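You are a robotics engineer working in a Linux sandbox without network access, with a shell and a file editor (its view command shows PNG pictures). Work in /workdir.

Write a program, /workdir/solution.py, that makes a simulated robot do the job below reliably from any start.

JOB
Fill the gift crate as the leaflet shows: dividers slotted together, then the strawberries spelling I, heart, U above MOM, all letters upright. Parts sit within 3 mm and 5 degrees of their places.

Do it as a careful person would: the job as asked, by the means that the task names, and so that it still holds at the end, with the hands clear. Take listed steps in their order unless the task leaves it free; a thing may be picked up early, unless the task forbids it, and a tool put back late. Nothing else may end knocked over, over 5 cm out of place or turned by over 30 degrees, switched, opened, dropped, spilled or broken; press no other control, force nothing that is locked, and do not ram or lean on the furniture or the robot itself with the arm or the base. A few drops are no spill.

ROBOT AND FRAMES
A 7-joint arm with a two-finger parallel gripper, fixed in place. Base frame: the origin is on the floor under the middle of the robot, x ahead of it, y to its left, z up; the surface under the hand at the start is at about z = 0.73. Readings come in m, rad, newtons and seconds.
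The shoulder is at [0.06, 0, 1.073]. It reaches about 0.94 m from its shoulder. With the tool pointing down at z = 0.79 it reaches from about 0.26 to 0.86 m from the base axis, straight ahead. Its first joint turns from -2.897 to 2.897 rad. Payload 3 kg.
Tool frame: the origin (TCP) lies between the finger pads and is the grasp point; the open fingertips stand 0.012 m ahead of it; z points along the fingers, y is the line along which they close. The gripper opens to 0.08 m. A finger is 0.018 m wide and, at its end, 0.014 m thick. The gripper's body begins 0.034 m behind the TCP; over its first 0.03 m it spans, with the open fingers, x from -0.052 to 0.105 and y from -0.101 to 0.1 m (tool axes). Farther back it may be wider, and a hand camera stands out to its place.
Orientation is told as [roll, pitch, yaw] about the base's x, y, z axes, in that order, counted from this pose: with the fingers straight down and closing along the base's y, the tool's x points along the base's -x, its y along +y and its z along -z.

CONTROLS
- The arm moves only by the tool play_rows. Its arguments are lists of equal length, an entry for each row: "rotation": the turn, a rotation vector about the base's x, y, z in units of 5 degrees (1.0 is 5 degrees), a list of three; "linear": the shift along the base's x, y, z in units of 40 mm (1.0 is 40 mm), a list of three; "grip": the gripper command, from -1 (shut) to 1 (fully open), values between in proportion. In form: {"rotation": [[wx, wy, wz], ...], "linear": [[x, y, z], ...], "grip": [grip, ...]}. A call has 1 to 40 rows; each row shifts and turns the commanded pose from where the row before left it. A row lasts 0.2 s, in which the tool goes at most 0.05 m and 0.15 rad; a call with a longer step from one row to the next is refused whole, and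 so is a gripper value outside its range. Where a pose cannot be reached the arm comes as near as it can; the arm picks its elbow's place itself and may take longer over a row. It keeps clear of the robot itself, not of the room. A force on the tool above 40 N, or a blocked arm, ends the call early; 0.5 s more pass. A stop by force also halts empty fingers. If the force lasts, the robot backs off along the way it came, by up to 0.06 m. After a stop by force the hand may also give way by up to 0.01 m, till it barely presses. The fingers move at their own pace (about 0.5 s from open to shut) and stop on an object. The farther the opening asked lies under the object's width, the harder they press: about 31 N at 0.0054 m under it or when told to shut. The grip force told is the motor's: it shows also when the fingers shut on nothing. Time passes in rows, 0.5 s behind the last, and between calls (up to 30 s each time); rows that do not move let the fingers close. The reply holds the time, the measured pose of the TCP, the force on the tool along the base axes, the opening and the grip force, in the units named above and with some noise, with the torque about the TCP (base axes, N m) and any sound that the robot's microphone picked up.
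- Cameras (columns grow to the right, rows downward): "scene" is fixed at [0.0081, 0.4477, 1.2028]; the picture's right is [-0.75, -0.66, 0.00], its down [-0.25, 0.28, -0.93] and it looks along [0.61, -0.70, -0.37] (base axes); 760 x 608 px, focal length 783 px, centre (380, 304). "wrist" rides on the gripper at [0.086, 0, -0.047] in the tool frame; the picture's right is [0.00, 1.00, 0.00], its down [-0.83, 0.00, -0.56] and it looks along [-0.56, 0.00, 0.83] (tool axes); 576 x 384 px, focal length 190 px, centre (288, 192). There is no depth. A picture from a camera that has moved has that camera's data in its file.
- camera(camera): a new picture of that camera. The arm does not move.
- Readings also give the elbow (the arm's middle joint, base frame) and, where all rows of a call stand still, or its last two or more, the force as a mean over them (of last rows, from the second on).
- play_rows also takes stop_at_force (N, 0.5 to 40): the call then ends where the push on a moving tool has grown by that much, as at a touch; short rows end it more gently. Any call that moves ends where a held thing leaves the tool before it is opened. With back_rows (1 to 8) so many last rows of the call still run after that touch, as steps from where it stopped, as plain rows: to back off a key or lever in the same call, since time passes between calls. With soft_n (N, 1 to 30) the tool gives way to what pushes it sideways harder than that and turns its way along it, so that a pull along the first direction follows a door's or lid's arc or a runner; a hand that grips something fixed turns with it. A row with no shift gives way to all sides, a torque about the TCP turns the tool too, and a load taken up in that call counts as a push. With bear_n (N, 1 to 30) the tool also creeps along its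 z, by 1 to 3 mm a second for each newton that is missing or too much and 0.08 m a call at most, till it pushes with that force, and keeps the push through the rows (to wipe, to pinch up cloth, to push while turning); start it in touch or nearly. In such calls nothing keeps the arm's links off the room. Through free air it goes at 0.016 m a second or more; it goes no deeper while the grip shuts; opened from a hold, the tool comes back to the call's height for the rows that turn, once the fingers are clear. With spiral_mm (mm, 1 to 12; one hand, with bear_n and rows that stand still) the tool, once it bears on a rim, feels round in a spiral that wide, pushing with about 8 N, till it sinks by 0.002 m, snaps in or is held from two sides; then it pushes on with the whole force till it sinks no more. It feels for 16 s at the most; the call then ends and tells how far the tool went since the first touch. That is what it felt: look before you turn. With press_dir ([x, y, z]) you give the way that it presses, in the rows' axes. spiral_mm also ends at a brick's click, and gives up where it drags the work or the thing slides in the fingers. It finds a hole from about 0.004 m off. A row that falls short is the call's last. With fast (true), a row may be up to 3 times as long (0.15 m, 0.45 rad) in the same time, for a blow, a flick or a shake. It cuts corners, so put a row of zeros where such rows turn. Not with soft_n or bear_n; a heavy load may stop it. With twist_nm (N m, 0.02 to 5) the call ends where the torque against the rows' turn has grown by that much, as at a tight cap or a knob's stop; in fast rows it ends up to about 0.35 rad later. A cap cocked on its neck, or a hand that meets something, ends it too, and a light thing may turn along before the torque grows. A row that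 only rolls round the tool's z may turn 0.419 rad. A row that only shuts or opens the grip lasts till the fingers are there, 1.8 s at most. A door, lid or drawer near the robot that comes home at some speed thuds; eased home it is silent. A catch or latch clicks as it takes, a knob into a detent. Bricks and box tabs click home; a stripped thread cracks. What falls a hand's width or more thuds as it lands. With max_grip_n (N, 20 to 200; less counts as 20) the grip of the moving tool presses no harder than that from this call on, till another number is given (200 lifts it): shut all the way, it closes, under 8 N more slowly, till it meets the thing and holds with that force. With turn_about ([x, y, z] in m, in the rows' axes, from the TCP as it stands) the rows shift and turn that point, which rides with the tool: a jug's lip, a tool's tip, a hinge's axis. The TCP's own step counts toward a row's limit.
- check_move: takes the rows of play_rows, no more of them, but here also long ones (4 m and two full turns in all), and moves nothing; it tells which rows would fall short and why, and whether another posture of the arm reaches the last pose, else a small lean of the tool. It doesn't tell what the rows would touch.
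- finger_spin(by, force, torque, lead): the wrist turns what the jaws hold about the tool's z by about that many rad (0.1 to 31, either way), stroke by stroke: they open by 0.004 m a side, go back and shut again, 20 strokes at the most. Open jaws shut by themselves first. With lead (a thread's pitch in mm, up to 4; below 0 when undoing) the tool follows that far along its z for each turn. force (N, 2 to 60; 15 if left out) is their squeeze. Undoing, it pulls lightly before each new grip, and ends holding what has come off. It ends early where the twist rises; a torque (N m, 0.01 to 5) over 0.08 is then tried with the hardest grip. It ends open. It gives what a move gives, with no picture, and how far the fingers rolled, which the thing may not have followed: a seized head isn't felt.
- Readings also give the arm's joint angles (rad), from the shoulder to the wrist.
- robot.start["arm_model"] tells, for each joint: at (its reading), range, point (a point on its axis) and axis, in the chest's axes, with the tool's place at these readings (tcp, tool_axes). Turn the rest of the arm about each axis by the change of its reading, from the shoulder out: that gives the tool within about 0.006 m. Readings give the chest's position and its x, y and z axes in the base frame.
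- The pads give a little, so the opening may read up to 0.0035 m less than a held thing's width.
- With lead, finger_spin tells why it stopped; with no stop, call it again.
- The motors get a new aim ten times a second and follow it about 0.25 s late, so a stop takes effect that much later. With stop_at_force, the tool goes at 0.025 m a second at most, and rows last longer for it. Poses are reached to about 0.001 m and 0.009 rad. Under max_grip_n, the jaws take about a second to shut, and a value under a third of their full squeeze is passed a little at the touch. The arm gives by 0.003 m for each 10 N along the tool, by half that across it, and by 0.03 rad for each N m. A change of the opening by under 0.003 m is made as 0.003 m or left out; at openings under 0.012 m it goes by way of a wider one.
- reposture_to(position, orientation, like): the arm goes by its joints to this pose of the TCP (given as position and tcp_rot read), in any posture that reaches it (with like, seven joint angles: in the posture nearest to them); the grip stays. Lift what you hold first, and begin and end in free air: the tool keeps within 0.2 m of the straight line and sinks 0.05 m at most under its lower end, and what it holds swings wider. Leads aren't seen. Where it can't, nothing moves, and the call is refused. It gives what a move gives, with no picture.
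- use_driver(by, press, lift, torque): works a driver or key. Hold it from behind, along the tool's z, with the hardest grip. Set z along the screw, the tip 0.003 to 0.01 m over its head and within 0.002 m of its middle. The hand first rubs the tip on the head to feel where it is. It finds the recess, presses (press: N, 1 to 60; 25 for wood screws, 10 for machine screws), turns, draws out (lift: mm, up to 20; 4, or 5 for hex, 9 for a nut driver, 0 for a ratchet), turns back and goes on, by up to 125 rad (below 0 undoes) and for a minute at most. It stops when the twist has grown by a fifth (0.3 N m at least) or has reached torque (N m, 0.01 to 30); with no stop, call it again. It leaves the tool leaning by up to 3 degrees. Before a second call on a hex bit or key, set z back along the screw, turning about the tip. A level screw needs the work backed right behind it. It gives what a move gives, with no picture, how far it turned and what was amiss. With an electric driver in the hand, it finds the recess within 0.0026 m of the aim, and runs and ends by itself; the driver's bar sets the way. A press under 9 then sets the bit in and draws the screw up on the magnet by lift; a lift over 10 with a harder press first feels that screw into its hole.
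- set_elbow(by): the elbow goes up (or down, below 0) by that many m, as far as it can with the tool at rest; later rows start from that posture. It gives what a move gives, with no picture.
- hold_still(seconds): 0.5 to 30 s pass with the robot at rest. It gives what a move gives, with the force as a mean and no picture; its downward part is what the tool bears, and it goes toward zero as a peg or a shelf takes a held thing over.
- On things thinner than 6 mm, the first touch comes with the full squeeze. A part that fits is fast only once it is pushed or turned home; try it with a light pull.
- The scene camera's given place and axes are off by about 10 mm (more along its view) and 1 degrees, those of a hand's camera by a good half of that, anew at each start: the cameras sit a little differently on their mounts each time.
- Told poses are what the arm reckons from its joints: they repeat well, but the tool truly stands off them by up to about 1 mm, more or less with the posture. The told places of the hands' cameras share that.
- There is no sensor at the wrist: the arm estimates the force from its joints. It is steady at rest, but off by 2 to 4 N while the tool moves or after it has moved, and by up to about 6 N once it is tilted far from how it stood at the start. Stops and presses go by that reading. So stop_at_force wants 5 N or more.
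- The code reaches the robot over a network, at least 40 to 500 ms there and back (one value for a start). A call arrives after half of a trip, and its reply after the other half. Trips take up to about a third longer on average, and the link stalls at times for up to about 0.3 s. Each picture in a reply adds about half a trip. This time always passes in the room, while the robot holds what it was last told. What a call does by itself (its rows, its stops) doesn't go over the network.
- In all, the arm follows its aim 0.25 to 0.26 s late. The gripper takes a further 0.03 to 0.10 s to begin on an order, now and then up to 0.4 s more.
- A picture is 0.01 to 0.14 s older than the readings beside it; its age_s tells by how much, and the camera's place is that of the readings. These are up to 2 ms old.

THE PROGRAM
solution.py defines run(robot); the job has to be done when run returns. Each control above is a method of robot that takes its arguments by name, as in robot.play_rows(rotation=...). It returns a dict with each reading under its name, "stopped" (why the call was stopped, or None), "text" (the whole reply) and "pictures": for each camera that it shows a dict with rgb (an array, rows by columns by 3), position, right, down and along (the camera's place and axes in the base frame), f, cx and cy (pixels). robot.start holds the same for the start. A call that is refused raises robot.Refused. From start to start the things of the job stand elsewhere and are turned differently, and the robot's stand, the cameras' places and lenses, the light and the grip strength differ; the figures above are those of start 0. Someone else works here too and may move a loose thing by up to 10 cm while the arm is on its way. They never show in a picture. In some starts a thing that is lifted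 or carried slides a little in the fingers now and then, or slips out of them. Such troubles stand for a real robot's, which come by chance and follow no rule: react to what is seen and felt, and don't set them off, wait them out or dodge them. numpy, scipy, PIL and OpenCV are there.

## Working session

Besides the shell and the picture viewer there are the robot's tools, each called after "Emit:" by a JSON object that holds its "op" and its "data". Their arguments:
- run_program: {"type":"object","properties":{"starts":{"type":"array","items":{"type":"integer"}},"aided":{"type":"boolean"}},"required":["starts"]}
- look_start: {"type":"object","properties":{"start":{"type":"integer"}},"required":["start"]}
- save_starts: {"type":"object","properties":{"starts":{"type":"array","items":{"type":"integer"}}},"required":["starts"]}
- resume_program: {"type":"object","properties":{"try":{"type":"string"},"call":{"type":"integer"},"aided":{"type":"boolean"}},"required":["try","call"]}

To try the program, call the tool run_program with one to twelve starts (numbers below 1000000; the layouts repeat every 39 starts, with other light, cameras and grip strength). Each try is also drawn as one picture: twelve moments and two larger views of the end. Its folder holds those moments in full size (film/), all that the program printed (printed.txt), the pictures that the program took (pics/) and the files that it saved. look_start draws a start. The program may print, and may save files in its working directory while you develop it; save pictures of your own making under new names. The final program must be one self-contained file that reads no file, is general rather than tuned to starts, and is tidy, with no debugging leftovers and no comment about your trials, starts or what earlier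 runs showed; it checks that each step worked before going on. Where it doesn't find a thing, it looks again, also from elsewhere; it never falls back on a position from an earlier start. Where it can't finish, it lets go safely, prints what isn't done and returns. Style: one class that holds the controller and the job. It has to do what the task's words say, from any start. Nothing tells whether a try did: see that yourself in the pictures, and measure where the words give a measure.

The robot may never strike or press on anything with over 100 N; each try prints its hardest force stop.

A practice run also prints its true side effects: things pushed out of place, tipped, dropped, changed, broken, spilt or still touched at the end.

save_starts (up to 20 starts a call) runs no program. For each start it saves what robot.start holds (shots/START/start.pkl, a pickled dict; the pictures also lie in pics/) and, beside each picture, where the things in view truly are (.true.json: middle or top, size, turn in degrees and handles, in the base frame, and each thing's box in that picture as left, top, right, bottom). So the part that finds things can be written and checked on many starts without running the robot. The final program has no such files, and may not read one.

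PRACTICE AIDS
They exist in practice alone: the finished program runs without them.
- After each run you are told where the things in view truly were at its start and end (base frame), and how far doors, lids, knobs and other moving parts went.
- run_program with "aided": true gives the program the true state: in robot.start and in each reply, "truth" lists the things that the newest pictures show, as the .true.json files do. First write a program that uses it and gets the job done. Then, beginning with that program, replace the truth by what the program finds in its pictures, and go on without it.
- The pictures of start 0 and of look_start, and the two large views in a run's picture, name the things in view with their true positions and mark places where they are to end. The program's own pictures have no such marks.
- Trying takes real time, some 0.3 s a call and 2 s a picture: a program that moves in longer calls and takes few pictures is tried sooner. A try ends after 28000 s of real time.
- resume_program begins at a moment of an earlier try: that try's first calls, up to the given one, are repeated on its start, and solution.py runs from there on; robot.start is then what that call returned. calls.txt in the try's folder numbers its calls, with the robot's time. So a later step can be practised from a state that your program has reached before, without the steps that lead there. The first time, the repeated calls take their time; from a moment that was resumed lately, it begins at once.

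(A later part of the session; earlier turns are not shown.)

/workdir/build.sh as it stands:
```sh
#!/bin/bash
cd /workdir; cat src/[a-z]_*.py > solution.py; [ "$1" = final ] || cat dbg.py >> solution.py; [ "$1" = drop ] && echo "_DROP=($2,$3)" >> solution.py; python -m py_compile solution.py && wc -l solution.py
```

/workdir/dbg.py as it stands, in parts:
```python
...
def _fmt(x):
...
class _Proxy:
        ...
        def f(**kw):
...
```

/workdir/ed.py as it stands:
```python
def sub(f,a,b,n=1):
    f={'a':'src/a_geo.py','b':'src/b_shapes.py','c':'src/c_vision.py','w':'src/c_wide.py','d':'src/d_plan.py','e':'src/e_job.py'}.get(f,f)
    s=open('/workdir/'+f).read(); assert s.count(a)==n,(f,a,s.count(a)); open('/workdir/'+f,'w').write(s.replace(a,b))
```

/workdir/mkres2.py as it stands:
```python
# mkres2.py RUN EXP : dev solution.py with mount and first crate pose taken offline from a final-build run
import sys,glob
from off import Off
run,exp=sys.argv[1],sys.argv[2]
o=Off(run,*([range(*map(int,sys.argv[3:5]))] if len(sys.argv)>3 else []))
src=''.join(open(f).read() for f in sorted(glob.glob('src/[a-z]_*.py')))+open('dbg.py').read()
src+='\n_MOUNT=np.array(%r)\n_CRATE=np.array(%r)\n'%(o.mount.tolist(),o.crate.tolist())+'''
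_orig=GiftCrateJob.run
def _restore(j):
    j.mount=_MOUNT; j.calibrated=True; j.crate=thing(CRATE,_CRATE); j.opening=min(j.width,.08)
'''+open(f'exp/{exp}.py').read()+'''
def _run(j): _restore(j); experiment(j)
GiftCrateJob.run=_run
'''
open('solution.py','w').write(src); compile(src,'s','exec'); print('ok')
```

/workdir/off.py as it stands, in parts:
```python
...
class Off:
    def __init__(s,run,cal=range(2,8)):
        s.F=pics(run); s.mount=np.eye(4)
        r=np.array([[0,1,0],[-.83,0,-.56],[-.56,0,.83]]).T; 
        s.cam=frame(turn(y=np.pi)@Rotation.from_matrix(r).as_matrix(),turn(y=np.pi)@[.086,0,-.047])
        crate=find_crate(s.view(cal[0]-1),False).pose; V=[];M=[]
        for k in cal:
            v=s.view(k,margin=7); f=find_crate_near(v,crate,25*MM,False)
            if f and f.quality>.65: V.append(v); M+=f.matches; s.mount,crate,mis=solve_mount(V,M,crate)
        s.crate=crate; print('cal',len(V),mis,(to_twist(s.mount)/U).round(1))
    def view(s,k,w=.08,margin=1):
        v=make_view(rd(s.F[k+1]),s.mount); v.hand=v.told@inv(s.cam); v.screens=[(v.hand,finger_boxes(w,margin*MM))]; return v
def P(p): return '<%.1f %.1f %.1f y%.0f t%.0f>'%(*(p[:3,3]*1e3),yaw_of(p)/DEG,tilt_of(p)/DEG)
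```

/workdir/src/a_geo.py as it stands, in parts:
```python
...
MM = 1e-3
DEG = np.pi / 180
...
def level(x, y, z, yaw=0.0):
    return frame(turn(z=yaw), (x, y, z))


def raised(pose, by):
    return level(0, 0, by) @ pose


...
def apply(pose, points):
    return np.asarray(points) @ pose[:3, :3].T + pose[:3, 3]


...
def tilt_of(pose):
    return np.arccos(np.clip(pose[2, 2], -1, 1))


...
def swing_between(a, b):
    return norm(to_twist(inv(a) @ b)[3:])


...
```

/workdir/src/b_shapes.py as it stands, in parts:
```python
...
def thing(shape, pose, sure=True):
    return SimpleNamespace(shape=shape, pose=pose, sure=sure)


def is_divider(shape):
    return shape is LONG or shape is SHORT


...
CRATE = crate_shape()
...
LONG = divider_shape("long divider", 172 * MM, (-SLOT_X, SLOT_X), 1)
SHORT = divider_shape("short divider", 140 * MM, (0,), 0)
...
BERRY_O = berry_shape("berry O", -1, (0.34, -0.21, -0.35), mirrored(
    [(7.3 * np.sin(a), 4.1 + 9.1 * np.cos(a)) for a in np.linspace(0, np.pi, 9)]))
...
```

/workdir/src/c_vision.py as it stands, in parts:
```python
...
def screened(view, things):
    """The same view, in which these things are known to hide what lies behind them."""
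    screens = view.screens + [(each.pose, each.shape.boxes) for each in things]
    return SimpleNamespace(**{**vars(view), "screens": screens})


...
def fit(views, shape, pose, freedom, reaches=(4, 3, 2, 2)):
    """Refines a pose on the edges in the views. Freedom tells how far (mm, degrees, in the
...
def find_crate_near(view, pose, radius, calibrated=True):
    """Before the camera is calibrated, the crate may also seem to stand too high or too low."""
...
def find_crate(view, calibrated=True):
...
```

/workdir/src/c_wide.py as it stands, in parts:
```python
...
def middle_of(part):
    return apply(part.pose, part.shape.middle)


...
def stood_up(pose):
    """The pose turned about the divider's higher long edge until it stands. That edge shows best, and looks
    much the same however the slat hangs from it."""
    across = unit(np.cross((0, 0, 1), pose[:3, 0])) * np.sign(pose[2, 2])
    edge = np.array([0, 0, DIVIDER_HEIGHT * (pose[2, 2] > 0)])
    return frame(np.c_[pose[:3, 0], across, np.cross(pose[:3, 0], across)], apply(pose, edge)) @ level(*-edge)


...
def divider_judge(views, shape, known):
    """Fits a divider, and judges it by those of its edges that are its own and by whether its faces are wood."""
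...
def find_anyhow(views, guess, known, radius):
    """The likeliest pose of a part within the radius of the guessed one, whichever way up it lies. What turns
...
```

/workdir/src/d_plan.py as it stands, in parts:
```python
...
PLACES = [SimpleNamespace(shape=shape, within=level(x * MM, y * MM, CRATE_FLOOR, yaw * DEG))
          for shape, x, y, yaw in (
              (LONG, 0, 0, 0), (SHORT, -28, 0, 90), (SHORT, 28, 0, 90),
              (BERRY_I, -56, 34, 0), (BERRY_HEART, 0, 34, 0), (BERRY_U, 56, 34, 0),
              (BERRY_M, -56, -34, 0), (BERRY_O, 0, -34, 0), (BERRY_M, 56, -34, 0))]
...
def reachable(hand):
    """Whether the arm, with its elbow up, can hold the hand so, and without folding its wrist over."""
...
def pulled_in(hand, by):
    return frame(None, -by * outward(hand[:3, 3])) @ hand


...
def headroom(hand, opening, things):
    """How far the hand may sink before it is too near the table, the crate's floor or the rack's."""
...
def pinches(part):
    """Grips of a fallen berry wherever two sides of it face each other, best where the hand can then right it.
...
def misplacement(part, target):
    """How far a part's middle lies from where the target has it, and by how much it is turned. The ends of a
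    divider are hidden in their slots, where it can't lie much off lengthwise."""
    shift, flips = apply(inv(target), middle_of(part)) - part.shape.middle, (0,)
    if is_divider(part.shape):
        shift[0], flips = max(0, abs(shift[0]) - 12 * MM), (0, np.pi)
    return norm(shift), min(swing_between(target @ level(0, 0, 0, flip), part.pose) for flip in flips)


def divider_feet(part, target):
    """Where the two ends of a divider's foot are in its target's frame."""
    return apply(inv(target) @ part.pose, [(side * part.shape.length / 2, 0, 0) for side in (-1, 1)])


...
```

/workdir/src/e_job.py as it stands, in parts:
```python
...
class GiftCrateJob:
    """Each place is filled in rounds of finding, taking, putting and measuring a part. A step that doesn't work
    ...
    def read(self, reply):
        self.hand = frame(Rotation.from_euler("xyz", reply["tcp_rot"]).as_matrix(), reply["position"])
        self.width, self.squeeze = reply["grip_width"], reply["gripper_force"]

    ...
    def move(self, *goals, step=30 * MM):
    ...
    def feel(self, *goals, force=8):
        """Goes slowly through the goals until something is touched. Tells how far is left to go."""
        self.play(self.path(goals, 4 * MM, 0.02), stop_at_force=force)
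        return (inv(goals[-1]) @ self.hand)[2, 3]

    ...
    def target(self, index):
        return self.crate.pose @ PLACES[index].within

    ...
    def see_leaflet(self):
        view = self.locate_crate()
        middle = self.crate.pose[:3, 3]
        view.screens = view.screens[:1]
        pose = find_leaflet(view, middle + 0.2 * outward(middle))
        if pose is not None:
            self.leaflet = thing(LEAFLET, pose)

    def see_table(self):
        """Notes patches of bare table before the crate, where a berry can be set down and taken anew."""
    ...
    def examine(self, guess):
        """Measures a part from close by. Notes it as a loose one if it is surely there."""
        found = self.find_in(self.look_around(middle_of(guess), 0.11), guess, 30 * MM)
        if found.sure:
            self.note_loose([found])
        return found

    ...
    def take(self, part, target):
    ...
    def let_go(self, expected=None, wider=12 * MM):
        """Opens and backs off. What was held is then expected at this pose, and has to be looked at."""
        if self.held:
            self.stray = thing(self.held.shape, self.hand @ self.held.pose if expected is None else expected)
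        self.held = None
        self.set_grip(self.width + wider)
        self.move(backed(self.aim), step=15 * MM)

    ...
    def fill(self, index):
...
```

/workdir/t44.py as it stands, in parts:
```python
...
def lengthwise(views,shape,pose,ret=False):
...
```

```bash
cd /workdir && cat > p70.py <<'E'
from ed import sub
sub('d','''        costs = (15 + 0.1 * np.hypot(pitch, 2 * roll) +''','''        costs = (least + 0.1 * np.hypot(pitch, 2 * roll) +''')
sub('d','''    aside, tip = np.array(list(product((-7, 0, 7)''','''    least = 15 if tilt_of(part.pose) > 8 * DEG else 50
    aside, tip = np.array(list(product((-7, 0, 7)''')
sub('d','''    """Grips of a fallen berry wherever''','''    """Grips of a fallen or far berry wherever''')
E
PYTHONPATH=. python p70.py; awk 'length>120' src/d_plan.py
cat > t52.py <<'E'
from off import *
for run,c,ks in (('072_start227',level(.574,-.075,.73,-102*DEG),(29,32,35,50,68,71)),('072_start232',level(.527,.443,.73,53*DEG),(33,36,39,48))):
    o=Off(run)
    for k in ks:
        vs=[o.view(k+i) for i in range(3)]; f=find_crate_near(vs[1],c,15*MM); c=fit(vs,CRATE,f.pose,(3,3,.5,.1,.1,3),(2,2)).pose
        known=[thing(CRATE,c),thing(LONG,c@PLACES[0].within),thing(SHORT,c@PLACES[1].within)]; T=c@PLACES[2].within
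        g=find_anyhow(vs,thing(SHORT,T),known,30*MM); g0=divider_judge([screened(v,known) for v in vs],SHORT,known)(T)
        print(run,k,P(c),*['| q%.2f %s roll %.1f off %.1f %.1f'%(x.quality,(divider_feet(x,T)*1e3).round(1).tolist(),np.arcsin((inv(T)@x.pose)[1,2])/DEG,*(np.array(misplacement(x,T))/[MM,DEG])) for x in (g,g0)])
E
python t52.py
```

```text
Traceback (most recent call last):
  File "/workdir/t52.py", line 3, in <module>
    o=Off(run)
  File "/workdir/off.py", line 16, in __init__
    crate=find_crate(s.view(cal[0]-1),False).pose; V=[];M=[]
          ^^^^^^^^^^^^^^^^^^^^^^^^^^^^^^^^^^^^^^^
AttributeError: 'NoneType' object has no attribute 'pose'
```

```bash
cd /workdir && python - <<'E'
s=open('off.py').read()
s=s.replace("def __init__(s,run,cal=range(2,8)):","def __init__(s,run,cal=None):")
s=s.replace("        crate=find_crate(s.view(cal[0]-1),False).pose;","        if cal is None: k=next(k for k in range(20) if tilt_of(s.view(k).hand)>15*DEG); cal=range(k-2,k+4)\n        crate=find_crate(s.view(cal[0]-1),False).pose;")
open('off.py','w').write(s)
E
python t52.py
```

```text
cal 6 0.3823962236254055 [-4.6 -0.8  7.1 -0.2  0.5 -0.1]
072_start227 29 <574.4 -74.5 730.0 y-102 t0> | q0.83 [[-70.5, 2.1, 0.4], [69.5, 1.9, 0.6]] roll -4.7 off 1.1 4.7 | q0.83 [[-70.5, 2.1, 0.4], [69.5, 1.9, 0.6]] roll -4.7 off 1.1 4.7
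072_start227 32 <574.4 -74.5 730.0 y-102 t0> | q0.82 [[-70.6, 2.3, 0.2], [69.4, 2.0, 0.7]] roll -4.8 off 1.2 4.8 | q0.82 [[-70.6, 2.3, 0.2], [69.4, 2.0, 0.7]] roll -4.8 off 1.2 4.8
072_start227 35 <574.4 -74.7 730.0 y-102 t0> | q0.82 [[-70.7, 2.4, 0.3], [69.3, 2.2, 0.6]] roll -5.1 off 1.3 5.1 | q0.82 [[-70.6, 2.4, 0.3], [69.3, 2.2, 0.6]] roll -5.1 off 1.3 5.1
072_start227 50 <574.5 -74.7 730.0 y-102 t0> | q0.83 [[-70.5, 2.5, 0.3], [69.5, 2.3, 0.7]] roll -5.4 off 1.4 5.4 | q0.83 [[-70.5, 2.5, 0.3], [69.5, 2.3, 0.7]] roll -5.4 off 1.4 5.4
072_start227 68 <574.6 -74.6 730.1 y-102 t0> | q0.83 [[-70.3, 2.2, 0.2], [69.7, 2.2, 0.7]] roll -4.9 off 1.3 4.9 | q0.83 [[-70.3, 2.2, 0.2], [69.7, 2.2, 0.7]] roll -4.9 off 1.3 4.9
072_start227 71 <574.7 -74.7 729.9 y-102 t0> | q0.83 [[-70.2, 2.0, -0.0], [69.8, 1.9, 0.5]] roll -4.0 off 1.1 4.0 | q0.83 [[-70.2, 2.0, -0.0], [69.8, 1.9, 0.5]] roll -4.0 off 1.1 4.0
cal 6 0.2824135466938684 [-2.6 -2.5 -5.3  0.3  0.5 -0.2]
072_start232 33 <527.1 441.8 729.7 y53 t0> | q0.88 [[-70.6, -1.9, 0.3], [69.4, -1.9, 0.4]] roll 3.8 off 1.1 3.8 | q0.88 [[-70.6, -1.9, 0.3], [69.4, -1.9, 0.4]] roll 3.8 off 1.1 3.8
072_start232 36 <527.2 441.9 729.6 y53 t0> | q0.90 [[-70.2, -1.9, 0.6], [69.8, -1.9, 0.2]] roll 3.8 off 1.2 3.8 | q0.90 [[-70.2, -1.9, 0.6], [69.8, -1.9, 0.2]] roll 3.8 off 1.2 3.8
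072_start232 39 <527.1 441.9 729.8 y53 t0> | q0.90 [[-70.7, -1.8, 0.4], [69.3, -1.8, 0.4]] roll 3.9 off 1.1 3.9 | q0.85 [[-70.7, -0.4, 0.4], [69.3, -0.4, 0.4]] roll 0.4 off 0.5 0.4
072_start232 48 <527.2 441.9 729.7 y53 t0> | q0.86 [[-70.8, -0.5, 0.2], [69.2, -0.3, 0.5]] roll 0.3 off 0.5 0.4 | q0.86 [[-70.8, -0.5, 0.2], [69.2, -0.3, 0.5]] roll 0.4 off 0.5 0.4
```

```bash
cd /workdir && cat > p71.py <<'E'
from ed import sub
sub('d','''    """How far a part's middle lies from where the target has it, and by how much it is turned. The ends of a
    divider are hidden in their slots, where it can't lie much off lengthwise."""
    shift, flips = apply(inv(target), middle_of(part)) - part.shape.middle, (0,)
    if is_divider(part.shape):
        shift[0], flips = max(0, abs(shift[0]) - 12 * MM), (0, np.pi)
    return norm(shift), min(swing_between(target @ level(0, 0, 0, flip), part.pose) for flip in flips)
''','''    """How far a part's middle lies from where the target has it, and by how much it is turned. A divider is
    judged by its top edge: the slots that hide its ends let it neither lean nor lie much off lengthwise."""
    divider = is_divider(part.shape)
    pose = stood_up(part.pose) if divider and tilt_of(part.pose) < 10 * DEG else part.pose
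    shift, flips = apply(inv(target) @ pose, part.shape.middle) - part.shape.middle, (0,)
    if divider:
        shift[0], flips = max(0, abs(shift[0]) - 12 * MM), (0, np.pi)
    return norm(shift), min(swing_between(target @ level(0, 0, 0, flip), pose) for flip in flips)
''')
E
PYTHONPATH=. python p71.py; python t52.py | grep -o "072_start2.. [0-9]*\|off [0-9. ]*" | paste - - - 
cat > exp/s6.py <<'E'
ROUNDS=8
def experiment(j):
    j.filled={0,1,2,3,4,5,6}; j.crate.pose=level(.778,-.139,.73,-100*DEG)
    j.see_leaflet(); j.see_table()
    p=j.examine(thing(BERRY_O,level(.79,-.45,.733,-65*DEG)))
    way=min((w for w in pinches(p) if 38*DEG<tilt_of(w.hand)<43*DEG and reachable(pulled_in(w.hand,-.016)) and headroom(w.hand,w.opening,[])>0),key=lambda w:w.cost)
    plan=GiftCrateJob.plan_grip; GiftCrateJob.plan_grip=lambda *a: way
    j.take(p,j.target(7)); GiftCrateJob.plan_grip=plan
    goal=pulled_in(way.hand,-.016); j.move(raised(goal,.012)); j.feel(goal,force=6); j.let_go()
    print(_fmt(j.stray)); print(j.fill(7))
E
python mkres2.py 072_start225 s6 11 17
```

```text
072_start227 29	off 0.4 0.1 	off 0.4 0.1
072_start227 32	off 0.4 0.2 	off 0.4 0.2
072_start227 35	off 0.4 0.2 	off 0.4 0.2
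072_start227 50	off 0.4 0.2 	off 0.4 0.2
072_start227 68	off 0.4 0.2 	off 0.4 0.2
072_start227 71	off 0.3 0.2 	off 0.3 0.2
072_start232 33	off 0.4 0.1 	off 0.4 0.1
072_start232 36	off 0.5 0.2 	off 0.5 0.2
072_start232 39	off 0.4 0.1 	off 0.4 0.1
072_start232 48	off 0.5 0.1 	off 0.5 0.1
cal 6 0.5206101677689406 [ 0.1 -0.9 -4.8 -0.   0.1 -0.2]
ok
```

Emit:
{"op": "resume_program", "data": {"try": "072_start225", "call": 221}}

```text
start 225: the program ran to its end; ended at 559 s after 63 calls; force stops 0; side effects: none; picture: runs/074_start225/film.png
truly, at the start (base frame, m): gift crate middle [0.703, -0.12, 0.745], turned -99.0 degrees; long divider middle [0.768, 0.095, 0.75], turned -89.0 degrees; short divider middle [0.688, 0.094, 0.75], turned -89.0 degrees; short divider middle [0.728, 0.094, 0.75], turned -89.0 degrees; white letter strawberry middle [0.617, -0.404, 0.749], turned 166.0 degrees; red heart strawberry middle [0.704, -0.312, 0.753], turned -109.0 degrees; pink letter strawberry middle [0.785, -0.31, 0.752], turned -81.0 degrees; brown letter strawberry middle [0.785, -0.38, 0.753], turned -101.0 degrees; beige letter strawberry middle [0.786, -0.45, 0.753], turned -67.0 degrees; brown letter strawberry middle [0.706, -0.381, 0.753], turned -84.0 degrees; divider rack middle [0.728, 0.094, 0.738], turned -89.0 degrees
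truly, at the end (base frame, m): gift crate middle [0.778, -0.139, 0.745], turned -100.0 degrees; long divider middle [0.779, -0.139, 0.748], turned -100.0 degrees; short divider middle [0.774, -0.167, 0.748], turned 170.0 degrees; short divider middle [0.783, -0.112, 0.748], turned 170.0 degrees; white letter strawberry middle [0.824, -0.09, 0.755], turned -99.0 degrees; red heart strawberry middle [0.815, -0.145, 0.755], turned -98.0 degrees; pink letter strawberry middle [0.803, -0.201, 0.754], turned -100.0 degrees; brown letter strawberry middle [0.755, -0.079, 0.755], turned -100.0 degrees; beige letter strawberry middle [0.747, -0.134, 0.755], turned -100.0 degrees; brown letter strawberry middle [0.708, -0.381, 0.753], turned -83.0 degrees; divider rack middle [0.728, 0.095, 0.738], turned -89.0 degrees; baking tray middle [0.747, -0.38, 0.735], turned -88.0 degrees; crate leaflet middle [1.03, -0.111, 0.863], turned -91.0 degrees
berry O<805.3 -462.0 736.5 y-63.9 t0.5>
True
calls 63 pics 18 cpu 19
```

```bash
cd /workdir && ./build.sh final; python lint.py | grep -v shadows; awk 'length>120' solution.py; cp solution.py old/solution_final4.py; cp -r src old/src_075; md5sum solution.py
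```

```text
2083 solution.py
unused method __init__
unused fn run
92a4e11246b6d935d043ea976470aa67  solution.py
```

Emit:
{"op": "run_program", "data": {"starts": [235,236,237,238,239,240,241,242,243,244,245,246]}}

```text
start 235: the program ran to its end; ended at 473 s after 240 calls; force stops 0; side effects: none; picture: runs/075_start235/film.png
truly, at the start (base frame, m): gift crate middle [0.626, -0.089, 0.745], turned -158.0 degrees; long divider middle [0.663, 0.213, 0.75], turned -62.0 degrees; short divider middle [0.592, 0.175, 0.75], turned -62.0 degrees; short divider middle [0.627, 0.194, 0.75], turned -62.0 degrees; white letter strawberry middle [0.519, -0.255, 0.749], turned -64.0 degrees; red heart strawberry middle [0.515, -0.346, 0.749], turned -124.0 degrees; pink letter strawberry middle [0.683, -0.286, 0.752], turned -82.0 degrees; brown letter strawberry middle [0.69, -0.382, 0.753], turned -4.0 degrees; beige letter strawberry middle [0.614, -0.439, 0.753], turned 88.0 degrees; brown letter strawberry middle [0.605, -0.27, 0.753], turned -25.0 degrees; divider rack middle [0.627, 0.194, 0.738], turned -62.0 degrees; crate leaflet middle [0.92, -0.042, 0.863], turned -91.0 degrees; baking tray middle [0.642, -0.357, 0.735], turned -90.0 degrees
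truly, at the end (base frame, m): gift crate middle [0.626, -0.086, 0.745], turned -158.0 degrees; long divider middle [0.626, -0.086, 0.748], turned -158.0 degrees; short divider middle [0.652, -0.076, 0.748], turned -68.0 degrees; short divider middle [0.6, -0.096, 0.748], turned -68.0 degrees; white letter strawberry middle [0.691, -0.099, 0.755], turned -158.0 degrees; red heart strawberry middle [0.639, -0.118, 0.755], turned -157.0 degrees; pink letter strawberry middle [0.586, -0.14, 0.754], turned -157.0 degrees; brown letter strawberry middle [0.562, -0.076, 0.755], turned -158.0 degrees; beige letter strawberry middle [0.614, -0.055, 0.755], turned -158.0 degrees; brown letter strawberry middle [0.667, -0.035, 0.755], turned -158.0 degrees; crate leaflet middle [0.92, -0.042, 0.863], turned -91.0 degrees; baking tray middle [0.642, -0.357, 0.735], turned -90.0 degrees; divider rack middle [0.626, 0.193, 0.738], turned -62.0 degrees
The crate is filled.

start 236: the program ran to its end; ended at 519 s after 255 calls; force stops 0; side effects: none; picture: runs/075_start236/film.png
truly, at the start (base frame, m): gift crate middle [0.571, 0.357, 0.745], turned 45.0 degrees; long divider middle [0.436, 0.57, 0.75], turned -45.0 degrees; short divider middle [0.379, 0.513, 0.75], turned -45.0 degrees; short divider middle [0.407, 0.542, 0.75], turned -45.0 degrees; white letter strawberry middle [0.8, 0.131, 0.753], turned -32.0 degrees; red heart strawberry middle [0.604, 0.191, 0.749], turned 33.0 degrees; pink letter strawberry middle [0.759, 0.287, 0.752], turned -38.0 degrees; brown letter strawberry middle [0.808, 0.236, 0.753], turned -58.0 degrees; beige letter strawberry middle [0.856, 0.187, 0.753], turned -24.0 degrees; brown letter strawberry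 middle [0.698, 0.24, 0.753], turned 126.0 degrees; divider rack middle [0.407, 0.542, 0.738], turned -45.0 degrees; crate leaflet middle [0.736, 0.624, 0.863], turned -40.0 degrees; baking tray middle [0.778, 0.207, 0.735], turned -46.0 degrees
truly, at the end (base frame, m): gift crate middle [0.566, 0.362, 0.745], turned 45.0 degrees; long divider middle [0.567, 0.362, 0.748], turned -135.0 degrees; short divider middle [0.586, 0.382, 0.748], turned -45.0 degrees; short divider middle [0.547, 0.342, 0.748], turned -45.0 degrees; white letter strawberry middle [0.502, 0.348, 0.755], turned 45.0 degrees; red heart strawberry middle [0.541, 0.387, 0.755], turned 46.0 degrees; pink letter strawberry middle [0.581, 0.426, 0.754], turned 45.0 degrees; brown letter strawberry middle [0.63, 0.379, 0.755], turned 45.0 degrees; beige letter strawberry middle [0.589, 0.339, 0.755], turned 45.0 degrees; brown letter strawberry middle [0.551, 0.3, 0.755], turned 44.0 degrees; divider rack middle [0.408, 0.542, 0.738], turned -45.0 degrees; crate leaflet middle [0.736, 0.624, 0.863], turned -40.0 degrees; baking tray middle [0.778, 0.207, 0.735], turned -46.0 degrees
The crate is filled.

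start 237: the program ran to its end; ended at 517 s after 247 calls; force stops 0; side effects: none; picture: runs/075_start237/film.png
truly, at the start (base frame, m): gift crate middle [0.492, 0.396, 0.745], turned -132.0 degrees; long divider middle [0.363, 0.647, 0.75], turned -35.0 degrees; short divider middle [0.318, 0.582, 0.75], turned -35.0 degrees; short divider middle [0.34, 0.614, 0.75], turned -35.0 degrees; white letter strawberry middle [0.704, 0.183, 0.753], turned -46.0 degrees; red heart strawberry middle [0.606, 0.305, 0.753], turned -80.0 degrees; pink letter strawberry middle [0.704, 0.344, 0.752], turned -52.0 degrees; brown letter strawberry middle [0.739, 0.283, 0.753], turned -72.0 degrees; beige letter strawberry middle [0.773, 0.223, 0.753], turned -38.0 degrees; brown letter strawberry middle [0.669, 0.243, 0.753], turned -55.0 degrees
truly, at the end (base frame, m): gift crate middle [0.489, 0.397, 0.745], turned -133.0 degrees; long divider middle [0.489, 0.397, 0.748], turned -133.0 degrees; short divider middle [0.47, 0.377, 0.748], turned -43.0 degrees; short divider middle [0.508, 0.418, 0.748], turned -43.0 degrees; white letter strawberry middle [0.425, 0.38, 0.755], turned 48.0 degrees; red heart strawberry middle [0.464, 0.421, 0.755], turned 48.0 degrees; pink letter strawberry middle [0.501, 0.462, 0.754], turned 48.0 degrees; brown letter strawberry middle [0.55, 0.415, 0.755], turned 48.0 degrees; beige letter strawberry middle [0.513, 0.374, 0.755], turned 47.0 degrees; brown letter strawberry middle [0.475, 0.334, 0.755], turned 47.0 degrees; baking tray middle [0.703, 0.262, 0.735], turned -60.0 degrees; divider rack middle [0.34, 0.614, 0.738], turned -35.0 degrees; crate leaflet middle [0.715, 0.623, 0.863], turned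 -37.0 degrees
berry M: it is no longer where it was
The crate is filled.

start 238: the program ran to its end; ended at 446 s after 219 calls; force stops 0; side effects: none; picture: runs/075_start238/film.png
truly, at the start (base frame, m): gift crate middle [0.619, -0.141, 0.745], turned -99.0 degrees; long divider middle [0.67, 0.143, 0.75], turned -97.0 degrees; short divider middle [0.591, 0.152, 0.75], turned -97.0 degrees; short divider middle [0.63, 0.148, 0.75], turned -97.0 degrees; white letter strawberry middle [0.568, -0.46, 0.753], turned -57.0 degrees; red heart strawberry middle [0.61, -0.321, 0.753], turned -117.0 degrees; pink letter strawberry middle [0.69, -0.33, 0.752], turned -89.0 degrees; brown letter strawberry middle [0.681, -0.4, 0.753], turned -109.0 degrees; beige letter strawberry middle [0.673, -0.469, 0.753], turned -75.0 degrees; brown letter strawberry middle [0.602, -0.39, 0.753], turned -92.0 degrees
truly, at the end (base frame, m): gift crate middle [0.626, -0.146, 0.745], turned -100.0 degrees; long divider middle [0.626, -0.146, 0.748], turned -100.0 degrees; short divider middle [0.621, -0.173, 0.748], turned 170.0 degrees; short divider middle [0.63, -0.118, 0.748], turned 170.0 degrees; white letter strawberry middle [0.669, -0.097, 0.755], turned -98.0 degrees; red heart strawberry middle [0.66, -0.151, 0.755], turned -99.0 degrees; pink letter strawberry middle [0.65, -0.207, 0.754], turned -99.0 degrees; brown letter strawberry middle [0.584, -0.196, 0.755], turned -99.0 degrees; beige letter strawberry middle [0.593, -0.141, 0.755], turned -100.0 degrees; brown letter strawberry middle [0.603, -0.086, 0.755], turned -99.0 degrees; crate leaflet middle [0.869, -0.103, 0.863], turned -93.0 degrees; baking tray middle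 [0.64, -0.395, 0.735], turned -97.0 degrees; divider rack middle [0.629, 0.148, 0.738], turned -97.0 degrees
berry I: it is no longer where it was
The crate is filled.

start 239: the program ran to its end; ended at 512 s after 240 calls; force stops 0; side effects: none; picture: runs/075_start239/film.png
truly, at the start (base frame, m): gift crate middle [0.622, -0.009, 0.745], turned -2.0 degrees; long divider middle [0.67, 0.221, 0.75], turned -96.0 degrees; short divider middle [0.591, 0.23, 0.75], turned -96.0 degrees; short divider middle [0.631, 0.225, 0.75], turned -96.0 degrees; white letter strawberry middle [0.598, -0.364, 0.753], turned -76.0 degrees; red heart strawberry middle [0.485, -0.267, 0.749], turned -108.0 degrees; pink letter strawberry middle [0.697, -0.217, 0.752], turned -70.0 degrees; brown letter strawberry middle [0.678, -0.295, 0.753], turned -102.0 degrees; beige letter strawberry middle [0.678, -0.364, 0.753], turned -68.0 degrees; brown letter strawberry middle [0.598, -0.295, 0.753], turned -85.0 degrees; divider rack middle [0.631, 0.225, 0.738], turned -96.0 degrees
truly, at the end (base frame, m): gift crate middle [0.626, -0.01, 0.745], turned -1.0 degrees; long divider middle [0.626, -0.01, 0.748], turned 179.0 degrees; short divider middle [0.654, -0.011, 0.748], turned -91.0 degrees; short divider middle [0.598, -0.009, 0.748], turned -91.0 degrees; white letter strawberry middle [0.571, 0.027, 0.755], turned 0.0 degrees; red heart strawberry middle [0.627, 0.024, 0.755], turned -1.0 degrees; pink letter strawberry middle [0.683, 0.023, 0.754], turned 0.0 degrees; brown letter strawberry middle [0.681, -0.044, 0.755], turned 1.0 degrees; beige letter strawberry middle [0.625, -0.042, 0.755], turned -1.0 degrees; brown letter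 strawberry middle [0.57, -0.041, 0.755], turned -1.0 degrees; crate leaflet middle [0.874, 0.013, 0.863], turned -92.0 degrees; divider rack middle [0.632, 0.225, 0.738], turned -95.0 degrees; baking tray middle [0.636, -0.295, 0.735], turned -90.0 degrees
The crate is filled.

start 240: the program ran to its end; ended at 517 s after 272 calls; force stops 0; side effects: none; picture: runs/075_start240/film.png
truly, at the start (base frame, m): gift crate middle [0.563, -0.025, 0.745], turned 162.0 degrees; long divider middle [0.669, 0.228, 0.75], turned -94.0 degrees; short divider middle [0.589, 0.234, 0.75], turned -94.0 degrees; short divider middle [0.629, 0.231, 0.75], turned -94.0 degrees; white letter strawberry middle [0.61, -0.367, 0.753], turned -75.0 degrees; red heart strawberry middle [0.514, -0.213, 0.749], turned -22.0 degrees; pink letter strawberry middle [0.688, -0.226, 0.752], turned -81.0 degrees; brown letter strawberry middle [0.689, -0.297, 0.753], turned -101.0 degrees; beige letter strawberry middle [0.69, -0.366, 0.753], turned -67.0 degrees; brown letter strawberry middle [0.609, -0.297, 0.753], turned -84.0 degrees; divider rack middle [0.629, 0.231, 0.738], turned -94.0 degrees; baking tray middle [0.648, -0.297, 0.735], turned -89.0 degrees; crate leaflet middle [0.886, -0.067, 0.863], turned -87.0 degrees
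truly, at the end (base frame, m): gift crate middle [0.571, -0.028, 0.745], turned 162.0 degrees; long divider middle [0.571, -0.028, 0.748], turned 162.0 degrees; short divider middle [0.545, -0.019, 0.748], turned -108.0 degrees; short divider middle [0.598, -0.036, 0.748], turned -108.0 degrees; white letter strawberry middle [0.529, 0.024, 0.755], turned -18.0 degrees; red heart strawberry middle [0.582, 0.005, 0.755], turned -17.0 degrees; pink letter strawberry middle [0.635, -0.012, 0.754], turned -18.0 degrees; brown letter strawberry middle [0.614, -0.077, 0.755], turned -17.0 degrees; beige letter strawberry middle [0.561, -0.059, 0.755], turned -17.0 degrees; brown letter strawberry middle [0.508, -0.042, 0.755], turned -17.0 degrees; divider rack middle [0.63, 0.231, 0.738], turned -94.0 degrees; crate leaflet middle [0.886, -0.067, 0.863], turned -87.0 degrees; baking tray middle [0.648, -0.297, 0.735], turned -89.0 degrees
The crate is filled.

start 241: the program ran to its end; ended at 481 s after 239 calls; force stops 0; side effects: none; picture: runs/075_start241/film.png
truly, at the start (base frame, m): gift crate middle [0.571, -0.027, 0.745], turned -119.0 degrees; long divider middle [0.665, 0.207, 0.75], turned -94.0 degrees; short divider middle [0.585, 0.213, 0.75], turned -94.0 degrees; short divider middle [0.625, 0.21, 0.75], turned -94.0 degrees; white letter strawberry middle [0.512, -0.27, 0.749], turned 25.0 degrees; red heart strawberry middle [0.597, -0.226, 0.753], turned -110.0 degrees; pink letter strawberry middle [0.678, -0.225, 0.752], turned -82.0 degrees; brown letter strawberry middle [0.688, -0.375, 0.753], turned 44.0 degrees; beige letter strawberry middle [0.569, -0.385, 0.753], turned 149.0 degrees; brown letter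 strawberry middle [0.598, -0.295, 0.753], turned -85.0 degrees; baking tray middle [0.636, -0.295, 0.735], turned -90.0 degrees
truly, at the end (base frame, m): gift crate middle [0.57, -0.02, 0.745], turned -120.0 degrees; long divider middle [0.57, -0.02, 0.748], turned -120.0 degrees; short divider middle [0.584, 0.004, 0.748], turned 150.0 degrees; short divider middle [0.556, -0.044, 0.748], turned 150.0 degrees; white letter strawberry middle [0.628, 0.011, 0.755], turned -120.0 degrees; red heart strawberry middle [0.6, -0.039, 0.755], turned -120.0 degrees; pink letter strawberry middle [0.573, -0.087, 0.754], turned -119.0 degrees; brown letter strawberry middle [0.513, -0.052, 0.755], turned -119.0 degrees; beige letter strawberry middle [0.541, -0.004, 0.755], turned -120.0 degrees; brown letter strawberry middle [0.569, 0.043, 0.755], turned -119.0 degrees; divider rack middle [0.625, 0.21, 0.738], turned -94.0 degrees; baking tray middle [0.636, -0.295, 0.735], turned -90.0 degrees; crate leaflet middle [0.904, -0.027, 0.863], turned -83.0 degrees
The crate is filled.

start 242: the program ran to its end; ended at 496 s after 231 calls; force stops 0; side effects: none; picture: runs/075_start242/film.png
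truly, at the start (base frame, m): gift crate middle [0.47, 0.376, 0.745], turned -34.0 degrees; long divider middle [0.381, 0.632, 0.75], turned -60.0 degrees; short divider middle [0.311, 0.593, 0.75], turned -60.0 degrees; short divider middle [0.346, 0.613, 0.75], turned -60.0 degrees; white letter strawberry middle [0.751, 0.165, 0.753], turned -31.0 degrees; red heart strawberry middle [0.637, 0.249, 0.753], turned -146.0 degrees; pink letter strawberry middle [0.709, 0.32, 0.752], turned -37.0 degrees; brown letter strawberry middle [0.759, 0.27, 0.753], turned -57.0 degrees; beige letter strawberry middle [0.807, 0.221, 0.753], turned -23.0 degrees; brown letter strawberry middle [0.702, 0.214, 0.753], turned -40.0 degrees
truly, at the end (base frame, m): gift crate middle [0.47, 0.384, 0.745], turned -34.0 degrees; long divider middle [0.471, 0.384, 0.748], turned -34.0 degrees; short divider middle [0.494, 0.368, 0.748], turned -124.0 degrees; short divider middle [0.447, 0.399, 0.748], turned -124.0 degrees; white letter strawberry middle [0.443, 0.444, 0.755], turned -34.0 degrees; red heart strawberry middle [0.491, 0.413, 0.755], turned -32.0 degrees; pink letter strawberry middle [0.536, 0.383, 0.754], turned -33.0 degrees; brown letter strawberry middle [0.499, 0.326, 0.755], turned -34.0 degrees; beige letter strawberry middle [0.452, 0.358, 0.755], turned -34.0 degrees; brown letter strawberry middle [0.406, 0.388, 0.755], turned -33.0 degrees; divider rack middle [0.346, 0.613, 0.738], turned -60.0 degrees; crate leaflet middle [0.688, 0.648, 0.863], turned -39.0 degrees; baking tray middle [0.729, 0.241, 0.735], turned -45.0 degrees
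berry M: it is no longer where it was
The crate is filled.

start 243: the program ran to its end; ended at 407 s after 207 calls; force stops 0; side effects: none; picture: runs/075_start243/film.png
truly, at the start (base frame, m): gift crate middle [0.621, -0.14, 0.745], turned -88.0 degrees; long divider middle [0.67, 0.097, 0.75], turned -95.0 degrees; short divider middle [0.59, 0.104, 0.75], turned -95.0 degrees; short divider middle [0.63, 0.1, 0.75], turned -95.0 degrees; white letter strawberry middle [0.615, -0.472, 0.753], turned -71.0 degrees; red heart strawberry middle [0.6, -0.387, 0.753], turned 20.0 degrees; pink letter strawberry middle [0.682, -0.325, 0.752], turned -77.0 degrees; brown letter strawberry middle [0.688, -0.396, 0.753], turned -97.0 degrees; beige letter strawberry middle [0.695, -0.464, 0.753], turned -63.0 degrees; brown letter strawberry middle [0.518, -0.392, 0.749], turned -177.0 degrees; divider rack middle [0.63, 0.1, 0.738], turned -95.0 degrees
truly, at the end (base frame, m): gift crate middle [0.623, -0.137, 0.745], turned -88.0 degrees; long divider middle [0.623, -0.137, 0.748], turned -88.0 degrees; short divider middle [0.624, -0.165, 0.748], turned -178.0 degrees; short divider middle [0.622, -0.109, 0.748], turned -178.0 degrees; white letter strawberry middle [0.656, -0.08, 0.755], turned -87.0 degrees; red heart strawberry middle [0.658, -0.135, 0.755], turned -87.0 degrees; pink letter strawberry middle [0.66, -0.191, 0.754], turned -87.0 degrees; brown letter strawberry middle [0.588, -0.082, 0.755], turned -87.0 degrees; beige letter strawberry middle [0.59, -0.139, 0.755], turned -88.0 degrees; brown letter strawberry middle [0.593, -0.194, 0.755], turned -87.0 degrees; crate leaflet middle [0.913, -0.127,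 0.863], turned -88.0 degrees; divider rack middle [0.63, 0.1, 0.738], turned -95.0 degrees; baking tray middle [0.647, -0.399, 0.735], turned -85.0 degrees
The crate is filled.

start 244: the program ran to its end; ended at 497 s after 247 calls; force stops 0; side effects: none; picture: runs/075_start244/film.png
truly, at the start (base frame, m): gift crate middle [0.486, 0.467, 0.745], turned -141.0 degrees; long divider middle [0.374, 0.71, 0.75], turned -50.0 degrees; short divider middle [0.312, 0.658, 0.75], turned -50.0 degrees; short divider middle [0.343, 0.684, 0.75], turned -50.0 degrees; white letter strawberry middle [0.768, 0.247, 0.753], turned -31.0 degrees; red heart strawberry middle [0.67, 0.345, 0.753], turned -65.0 degrees; pink letter strawberry middle [0.726, 0.402, 0.752], turned -37.0 degrees; brown letter strawberry middle [0.776, 0.352, 0.753], turned -57.0 degrees; beige letter strawberry middle [0.825, 0.303, 0.753], turned -23.0 degrees; brown letter strawberry middle [0.572, 0.295, 0.749], turned 164.0 degrees
truly, at the end (base frame, m): gift crate middle [0.483, 0.473, 0.745], turned -140.0 degrees; long divider middle [0.483, 0.473, 0.748], turned -140.0 degrees; short divider middle [0.462, 0.455, 0.748], turned -50.0 degrees; short divider middle [0.505, 0.491, 0.748], turned -50.0 degrees; white letter strawberry middle [0.417, 0.465, 0.755], turned 40.0 degrees; red heart strawberry middle [0.461, 0.5, 0.755], turned 40.0 degrees; pink letter strawberry middle [0.503, 0.535, 0.754], turned 40.0 degrees; brown letter strawberry middle [0.546, 0.483, 0.755], turned 41.0 degrees; beige letter strawberry middle [0.503, 0.449, 0.755], turned 40.0 degrees; brown letter strawberry middle [0.461, 0.413, 0.755], turned 40.0 degrees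; divider rack middle [0.343, 0.684, 0.738], turned -50.0 degrees; crate leaflet middle [0.73, 0.677, 0.863], turned -54.0 degrees; baking tray middle [0.747, 0.323, 0.735], turned -45.0 degrees
berry U: it is no longer where it was
The crate is filled.

start 245: the program ran to its end; ended at 429 s after 215 calls; force stops 0; side effects: none; picture: runs/075_start245/film.png
truly, at the start (base frame, m): gift crate middle [0.514, 0.422, 0.745], turned -121.0 degrees; long divider middle [0.409, 0.667, 0.75], turned -40.0 degrees; short divider middle [0.358, 0.606, 0.75], turned -40.0 degrees; short divider middle [0.384, 0.636, 0.75], turned -40.0 degrees; white letter strawberry middle [0.766, 0.19, 0.753], turned 171.0 degrees; red heart strawberry middle [0.678, 0.31, 0.753], turned -64.0 degrees; pink letter strawberry middle [0.733, 0.368, 0.752], turned -36.0 degrees; brown letter strawberry middle [0.784, 0.319, 0.753], turned -56.0 degrees; beige letter strawberry middle [0.834, 0.271, 0.753], turned -22.0 degrees; brown letter strawberry middle [0.728, 0.262, 0.753], turned -39.0 degrees; baking tray middle [0.755, 0.29, 0.735], turned -44.0 degrees
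truly, at the end (base frame, m): gift crate middle [0.516, 0.425, 0.745], turned -121.0 degrees; long divider middle [0.516, 0.425, 0.748], turned -121.0 degrees; short divider middle [0.53, 0.45, 0.748], turned -31.0 degrees; short divider middle [0.502, 0.401, 0.748], turned -31.0 degrees; white letter strawberry middle [0.576, 0.455, 0.755], turned -121.0 degrees; red heart strawberry middle [0.547, 0.407, 0.755], turned -119.0 degrees; pink letter strawberry middle [0.519, 0.358, 0.754], turned -120.0 degrees; brown letter strawberry middle [0.46, 0.393, 0.755], turned -120.0 degrees; beige letter strawberry middle [0.488, 0.442, 0.755], turned -120.0 degrees; brown letter strawberry middle [0.517, 0.49, 0.755], turned -120.0 degrees; divider rack middle [0.384, 0.637, 0.738], turned -40.0 degrees; baking tray middle [0.755, 0.29, 0.735], turned -44.0 degrees; crate leaflet middle [0.753, 0.68, 0.863], turned -48.0 degrees
berry U: it is no longer where it was
The crate is filled.

start 246: the program ran to its end; ended at 818 s after 360 calls; force stops 0; side effects: none; picture: runs/075_start246/film.png
truly, at the start (base frame, m): gift crate middle [0.558, -0.181, 0.745], turned -99.0 degrees; long divider middle [0.668, 0.048, 0.75], turned -98.0 degrees; short divider middle [0.589, 0.059, 0.75], turned -98.0 degrees; short divider middle [0.628, 0.054, 0.75], turned -98.0 degrees; white letter strawberry middle [0.606, -0.497, 0.753], turned -80.0 degrees; red heart strawberry middle [0.616, -0.358, 0.753], turned -114.0 degrees; pink letter strawberry middle [0.712, -0.365, 0.752], turned 7.0 degrees; brown letter strawberry middle [0.691, -0.433, 0.753], turned -106.0 degrees; beige letter strawberry middle [0.695, -0.525, 0.753], turned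 -143.0 degrees; brown letter strawberry middle [0.611, -0.427, 0.753], turned -89.0 degrees; divider rack middle [0.628, 0.054, 0.738], turned -98.0 degrees
truly, at the end (base frame, m): gift crate middle [0.564, -0.184, 0.745], turned -100.0 degrees; long divider middle [0.564, -0.184, 0.748], turned -100.0 degrees; short divider middle [0.569, -0.156, 0.748], turned 170.0 degrees; short divider middle [0.56, -0.211, 0.748], turned 170.0 degrees; white letter strawberry middle [0.608, -0.136, 0.755], turned -100.0 degrees; red heart strawberry middle [0.598, -0.191, 0.755], turned -102.0 degrees; pink letter strawberry middle [0.589, -0.246, 0.754], turned -100.0 degrees; brown letter strawberry middle [0.522, -0.234, 0.755], turned -100.0 degrees; beige letter strawberry middle [0.533, -0.179, 0.755], turned -100.0 degrees; brown letter strawberry middle [0.542, -0.124, 0.755], turned -99.0 degrees; divider rack middle [0.628, 0.054, 0.738], turned -98.0 degrees; baking tray middle [0.65, -0.43, 0.735], turned -94.0 degrees; crate leaflet middle [0.899, -0.206, 0.863], turned -86.0 degrees
berry U: it slipped out of the fingers
berry M: it slipped out of the fingers
berry M: a move was stopped: out of reach
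berry M: it is no longer where it was
The crate is filled.
```

```bash
cd /workdir && md5sum solution.py old/solution_final4.py && python meas.py <<'E'
235 626 -86 -158 626 -86 -158 652 -76 -68 600 -96 -68 691 -99 -158 639 -118 -157 586 -140 -157 562 -76 -158 614 -55 -158 667 -35 -158
236 566 362 45 567 362 -135 586 382 -45 547 342 -45 502 348 45 541 387 46 581 426 45 630 379 45 589 339 45 551 300 44
237 489 397 -133 489 397 -133 470 377 -43 508 418 -43 425 380 48 464 421 48 501 462 48 550 415 48 513 374 47 475 334 47
238 626 -146 -100 626 -146 -100 621 -173 170 630 -118 170 669 -97 -98 660 -151 -99 650 -207 -99 584 -196 -99 593 -141 -100 603 -86 -99
239 626 -10 -1 626 -10 179 654 -11 -91 598 -9 -91 571 27 0 627 24 -1 683 23 0 681 -44 1 625 -42 -1 570 -41 -1
240 571 -28 162 571 -28 162 545 -19 -108 598 -36 -108 529 24 -18 582 5 -17 635 -12 -18 614 -77 -17 561 -59 -17 508 -42 -17
241 570 -20 -120 570 -20 -120 584 4 150 556 -44 150 628 11 -120 600 -39 -120 573 -87 -119 513 -52 -119 541 -4 -120 569 43 -119
242 470 384 -34 471 384 -34 494 368 -124 447 399 -124 443 444 -34 491 413 -32 536 383 -33 499 326 -34 452 358 -34 406 388 -33
243 623 -137 -88 623 -137 -88 624 -165 -178 622 -109 -178 656 -80 -87 658 -135 -87 660 -191 -87 588 -82 -87 590 -139 -88 593 -194 -87
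244 483 473 -140 483 473 -140 462 455 -50 505 491 -50 417 465 40 461 500 40 503 535 40 546 483 41 503 449 40 461 413 40
245 516 425 -121 516 425 -121 530 450 -31 502 401 -31 576 455 -121 547 407 -119 519 358 -120 460 393 -120 488 442 -120 517 490 -120
246 564 -184 -100 564 -184 -100 569 -156 170 560 -211 170 608 -136 -100 598 -191 -102 589 -246 -100 522 -234 -100 533 -179 -100 542 -124 -99
E
cat meas.py
```

```text
92a4e11246b6d935d043ea976470aa67  solution.py
92a4e11246b6d935d043ea976470aa67  old/solution_final4.py
235 OK  max 1.6 mm 1 deg 0,0 0,0 -0,-0 1,1 -0,-0 1,0 -0,-0 -0,-0 -1,1
236 OK  max 1.6 mm 1 deg 1,-1 0,0 0,-1 1,0 -0,0 -0,-0 1,-0 0,0 2,-0
237 OK  max 1.4 mm 1 deg 0,0 0,0 0,0 -0,0 1,-0 -0,1 -1,1 -0,-0 0,0
238 OK  max 1.2 mm 2 deg 0,0 -1,-0 -0,-1 0,-1 -1,-1 -0,-1 1,0 1,-0 1,-0
239 OK  max 1.2 mm 2 deg 0,0 0,-1 -0,1 0,1 0,-1 0,-1 -0,-0 -0,1 1,1
240 OK  max 1.5 mm 1 deg 0,0 0,1 0,1 -0,1 0,-0 -0,-0 0,-0 0,0 0,0
241 OK  max 2.0 mm 1 deg 0,0 0,0 -0,-0 0,-0 1,0 1,1 0,-0 1,-0 2,1
242 OK  max 1.4 mm 2 deg 1,1 1,0 1,-0 0,-0 1,1 -1,1 0,1 -0,1 1,1
243 OK  max 1.0 mm 1 deg 0,0 0,0 -0,-0 0,-0 -1,0 -1,0 -0,-0 1,-0 -0,1
244 OK  max 1.8 mm 1 deg 0,0 0,-0 0,-0 0,1 1,-0 -1,-0 -1,0 -0,2 1,1
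245 OK  max 2.1 mm 2 deg 0,0 -1,-1 -0,0 -1,1 -1,1 -0,2 0,1 -0,0 -0,0
246 OK  max 1.7 mm 2 deg 0,0 -0,0 -1,1 1,-0 1,-0 1,0 1,0 0,2 1,1
# lines: start, then x y yaw (mm, deg) for crate, long, short, short, I, heart, U, M, O, M
import sys,numpy as np
for l in sys.stdin:
    v=[float(x) for x in l.split()]
    if not v: continue
    s=int(v[0]); P=np.array(v[1:]).reshape(10,3); c=P[0]; wr=lambda a,p=360:(a+p/2)%p-p/2
    yaw=c[2]+(180 if abs(wr(P[4,2]-c[2]))>90 else 0); a=np.radians(yaw); R=np.array([[np.cos(a),-np.sin(a)],[np.sin(a),np.cos(a)]])
    L=(P[1:,:2]-c[:2])@R
    want=np.array([[0,0],[28*np.sign(L[1,0]),0],[-28*np.sign(L[1,0]),0],[-56,35],[0,35],[56,35],[56*np.sign(L[6,0]),-33],[0,-33],[-56*np.sign(L[6,0]),-33]])
    d=np.linalg.norm(L-want,axis=1); t=np.abs(np.r_[wr(P[1,2]-yaw,180),wr(P[2:4,2]-yaw-90,180),wr(P[4:,2]-yaw)])
    print(s,'OK ' if d.max()<=3 and t.max()<=5 else 'BAD','max %.1f mm %.0f deg'%(d.max(),t.max()),' '.join('%.0f,%.0f'%tuple(x) for x in L-want))
```

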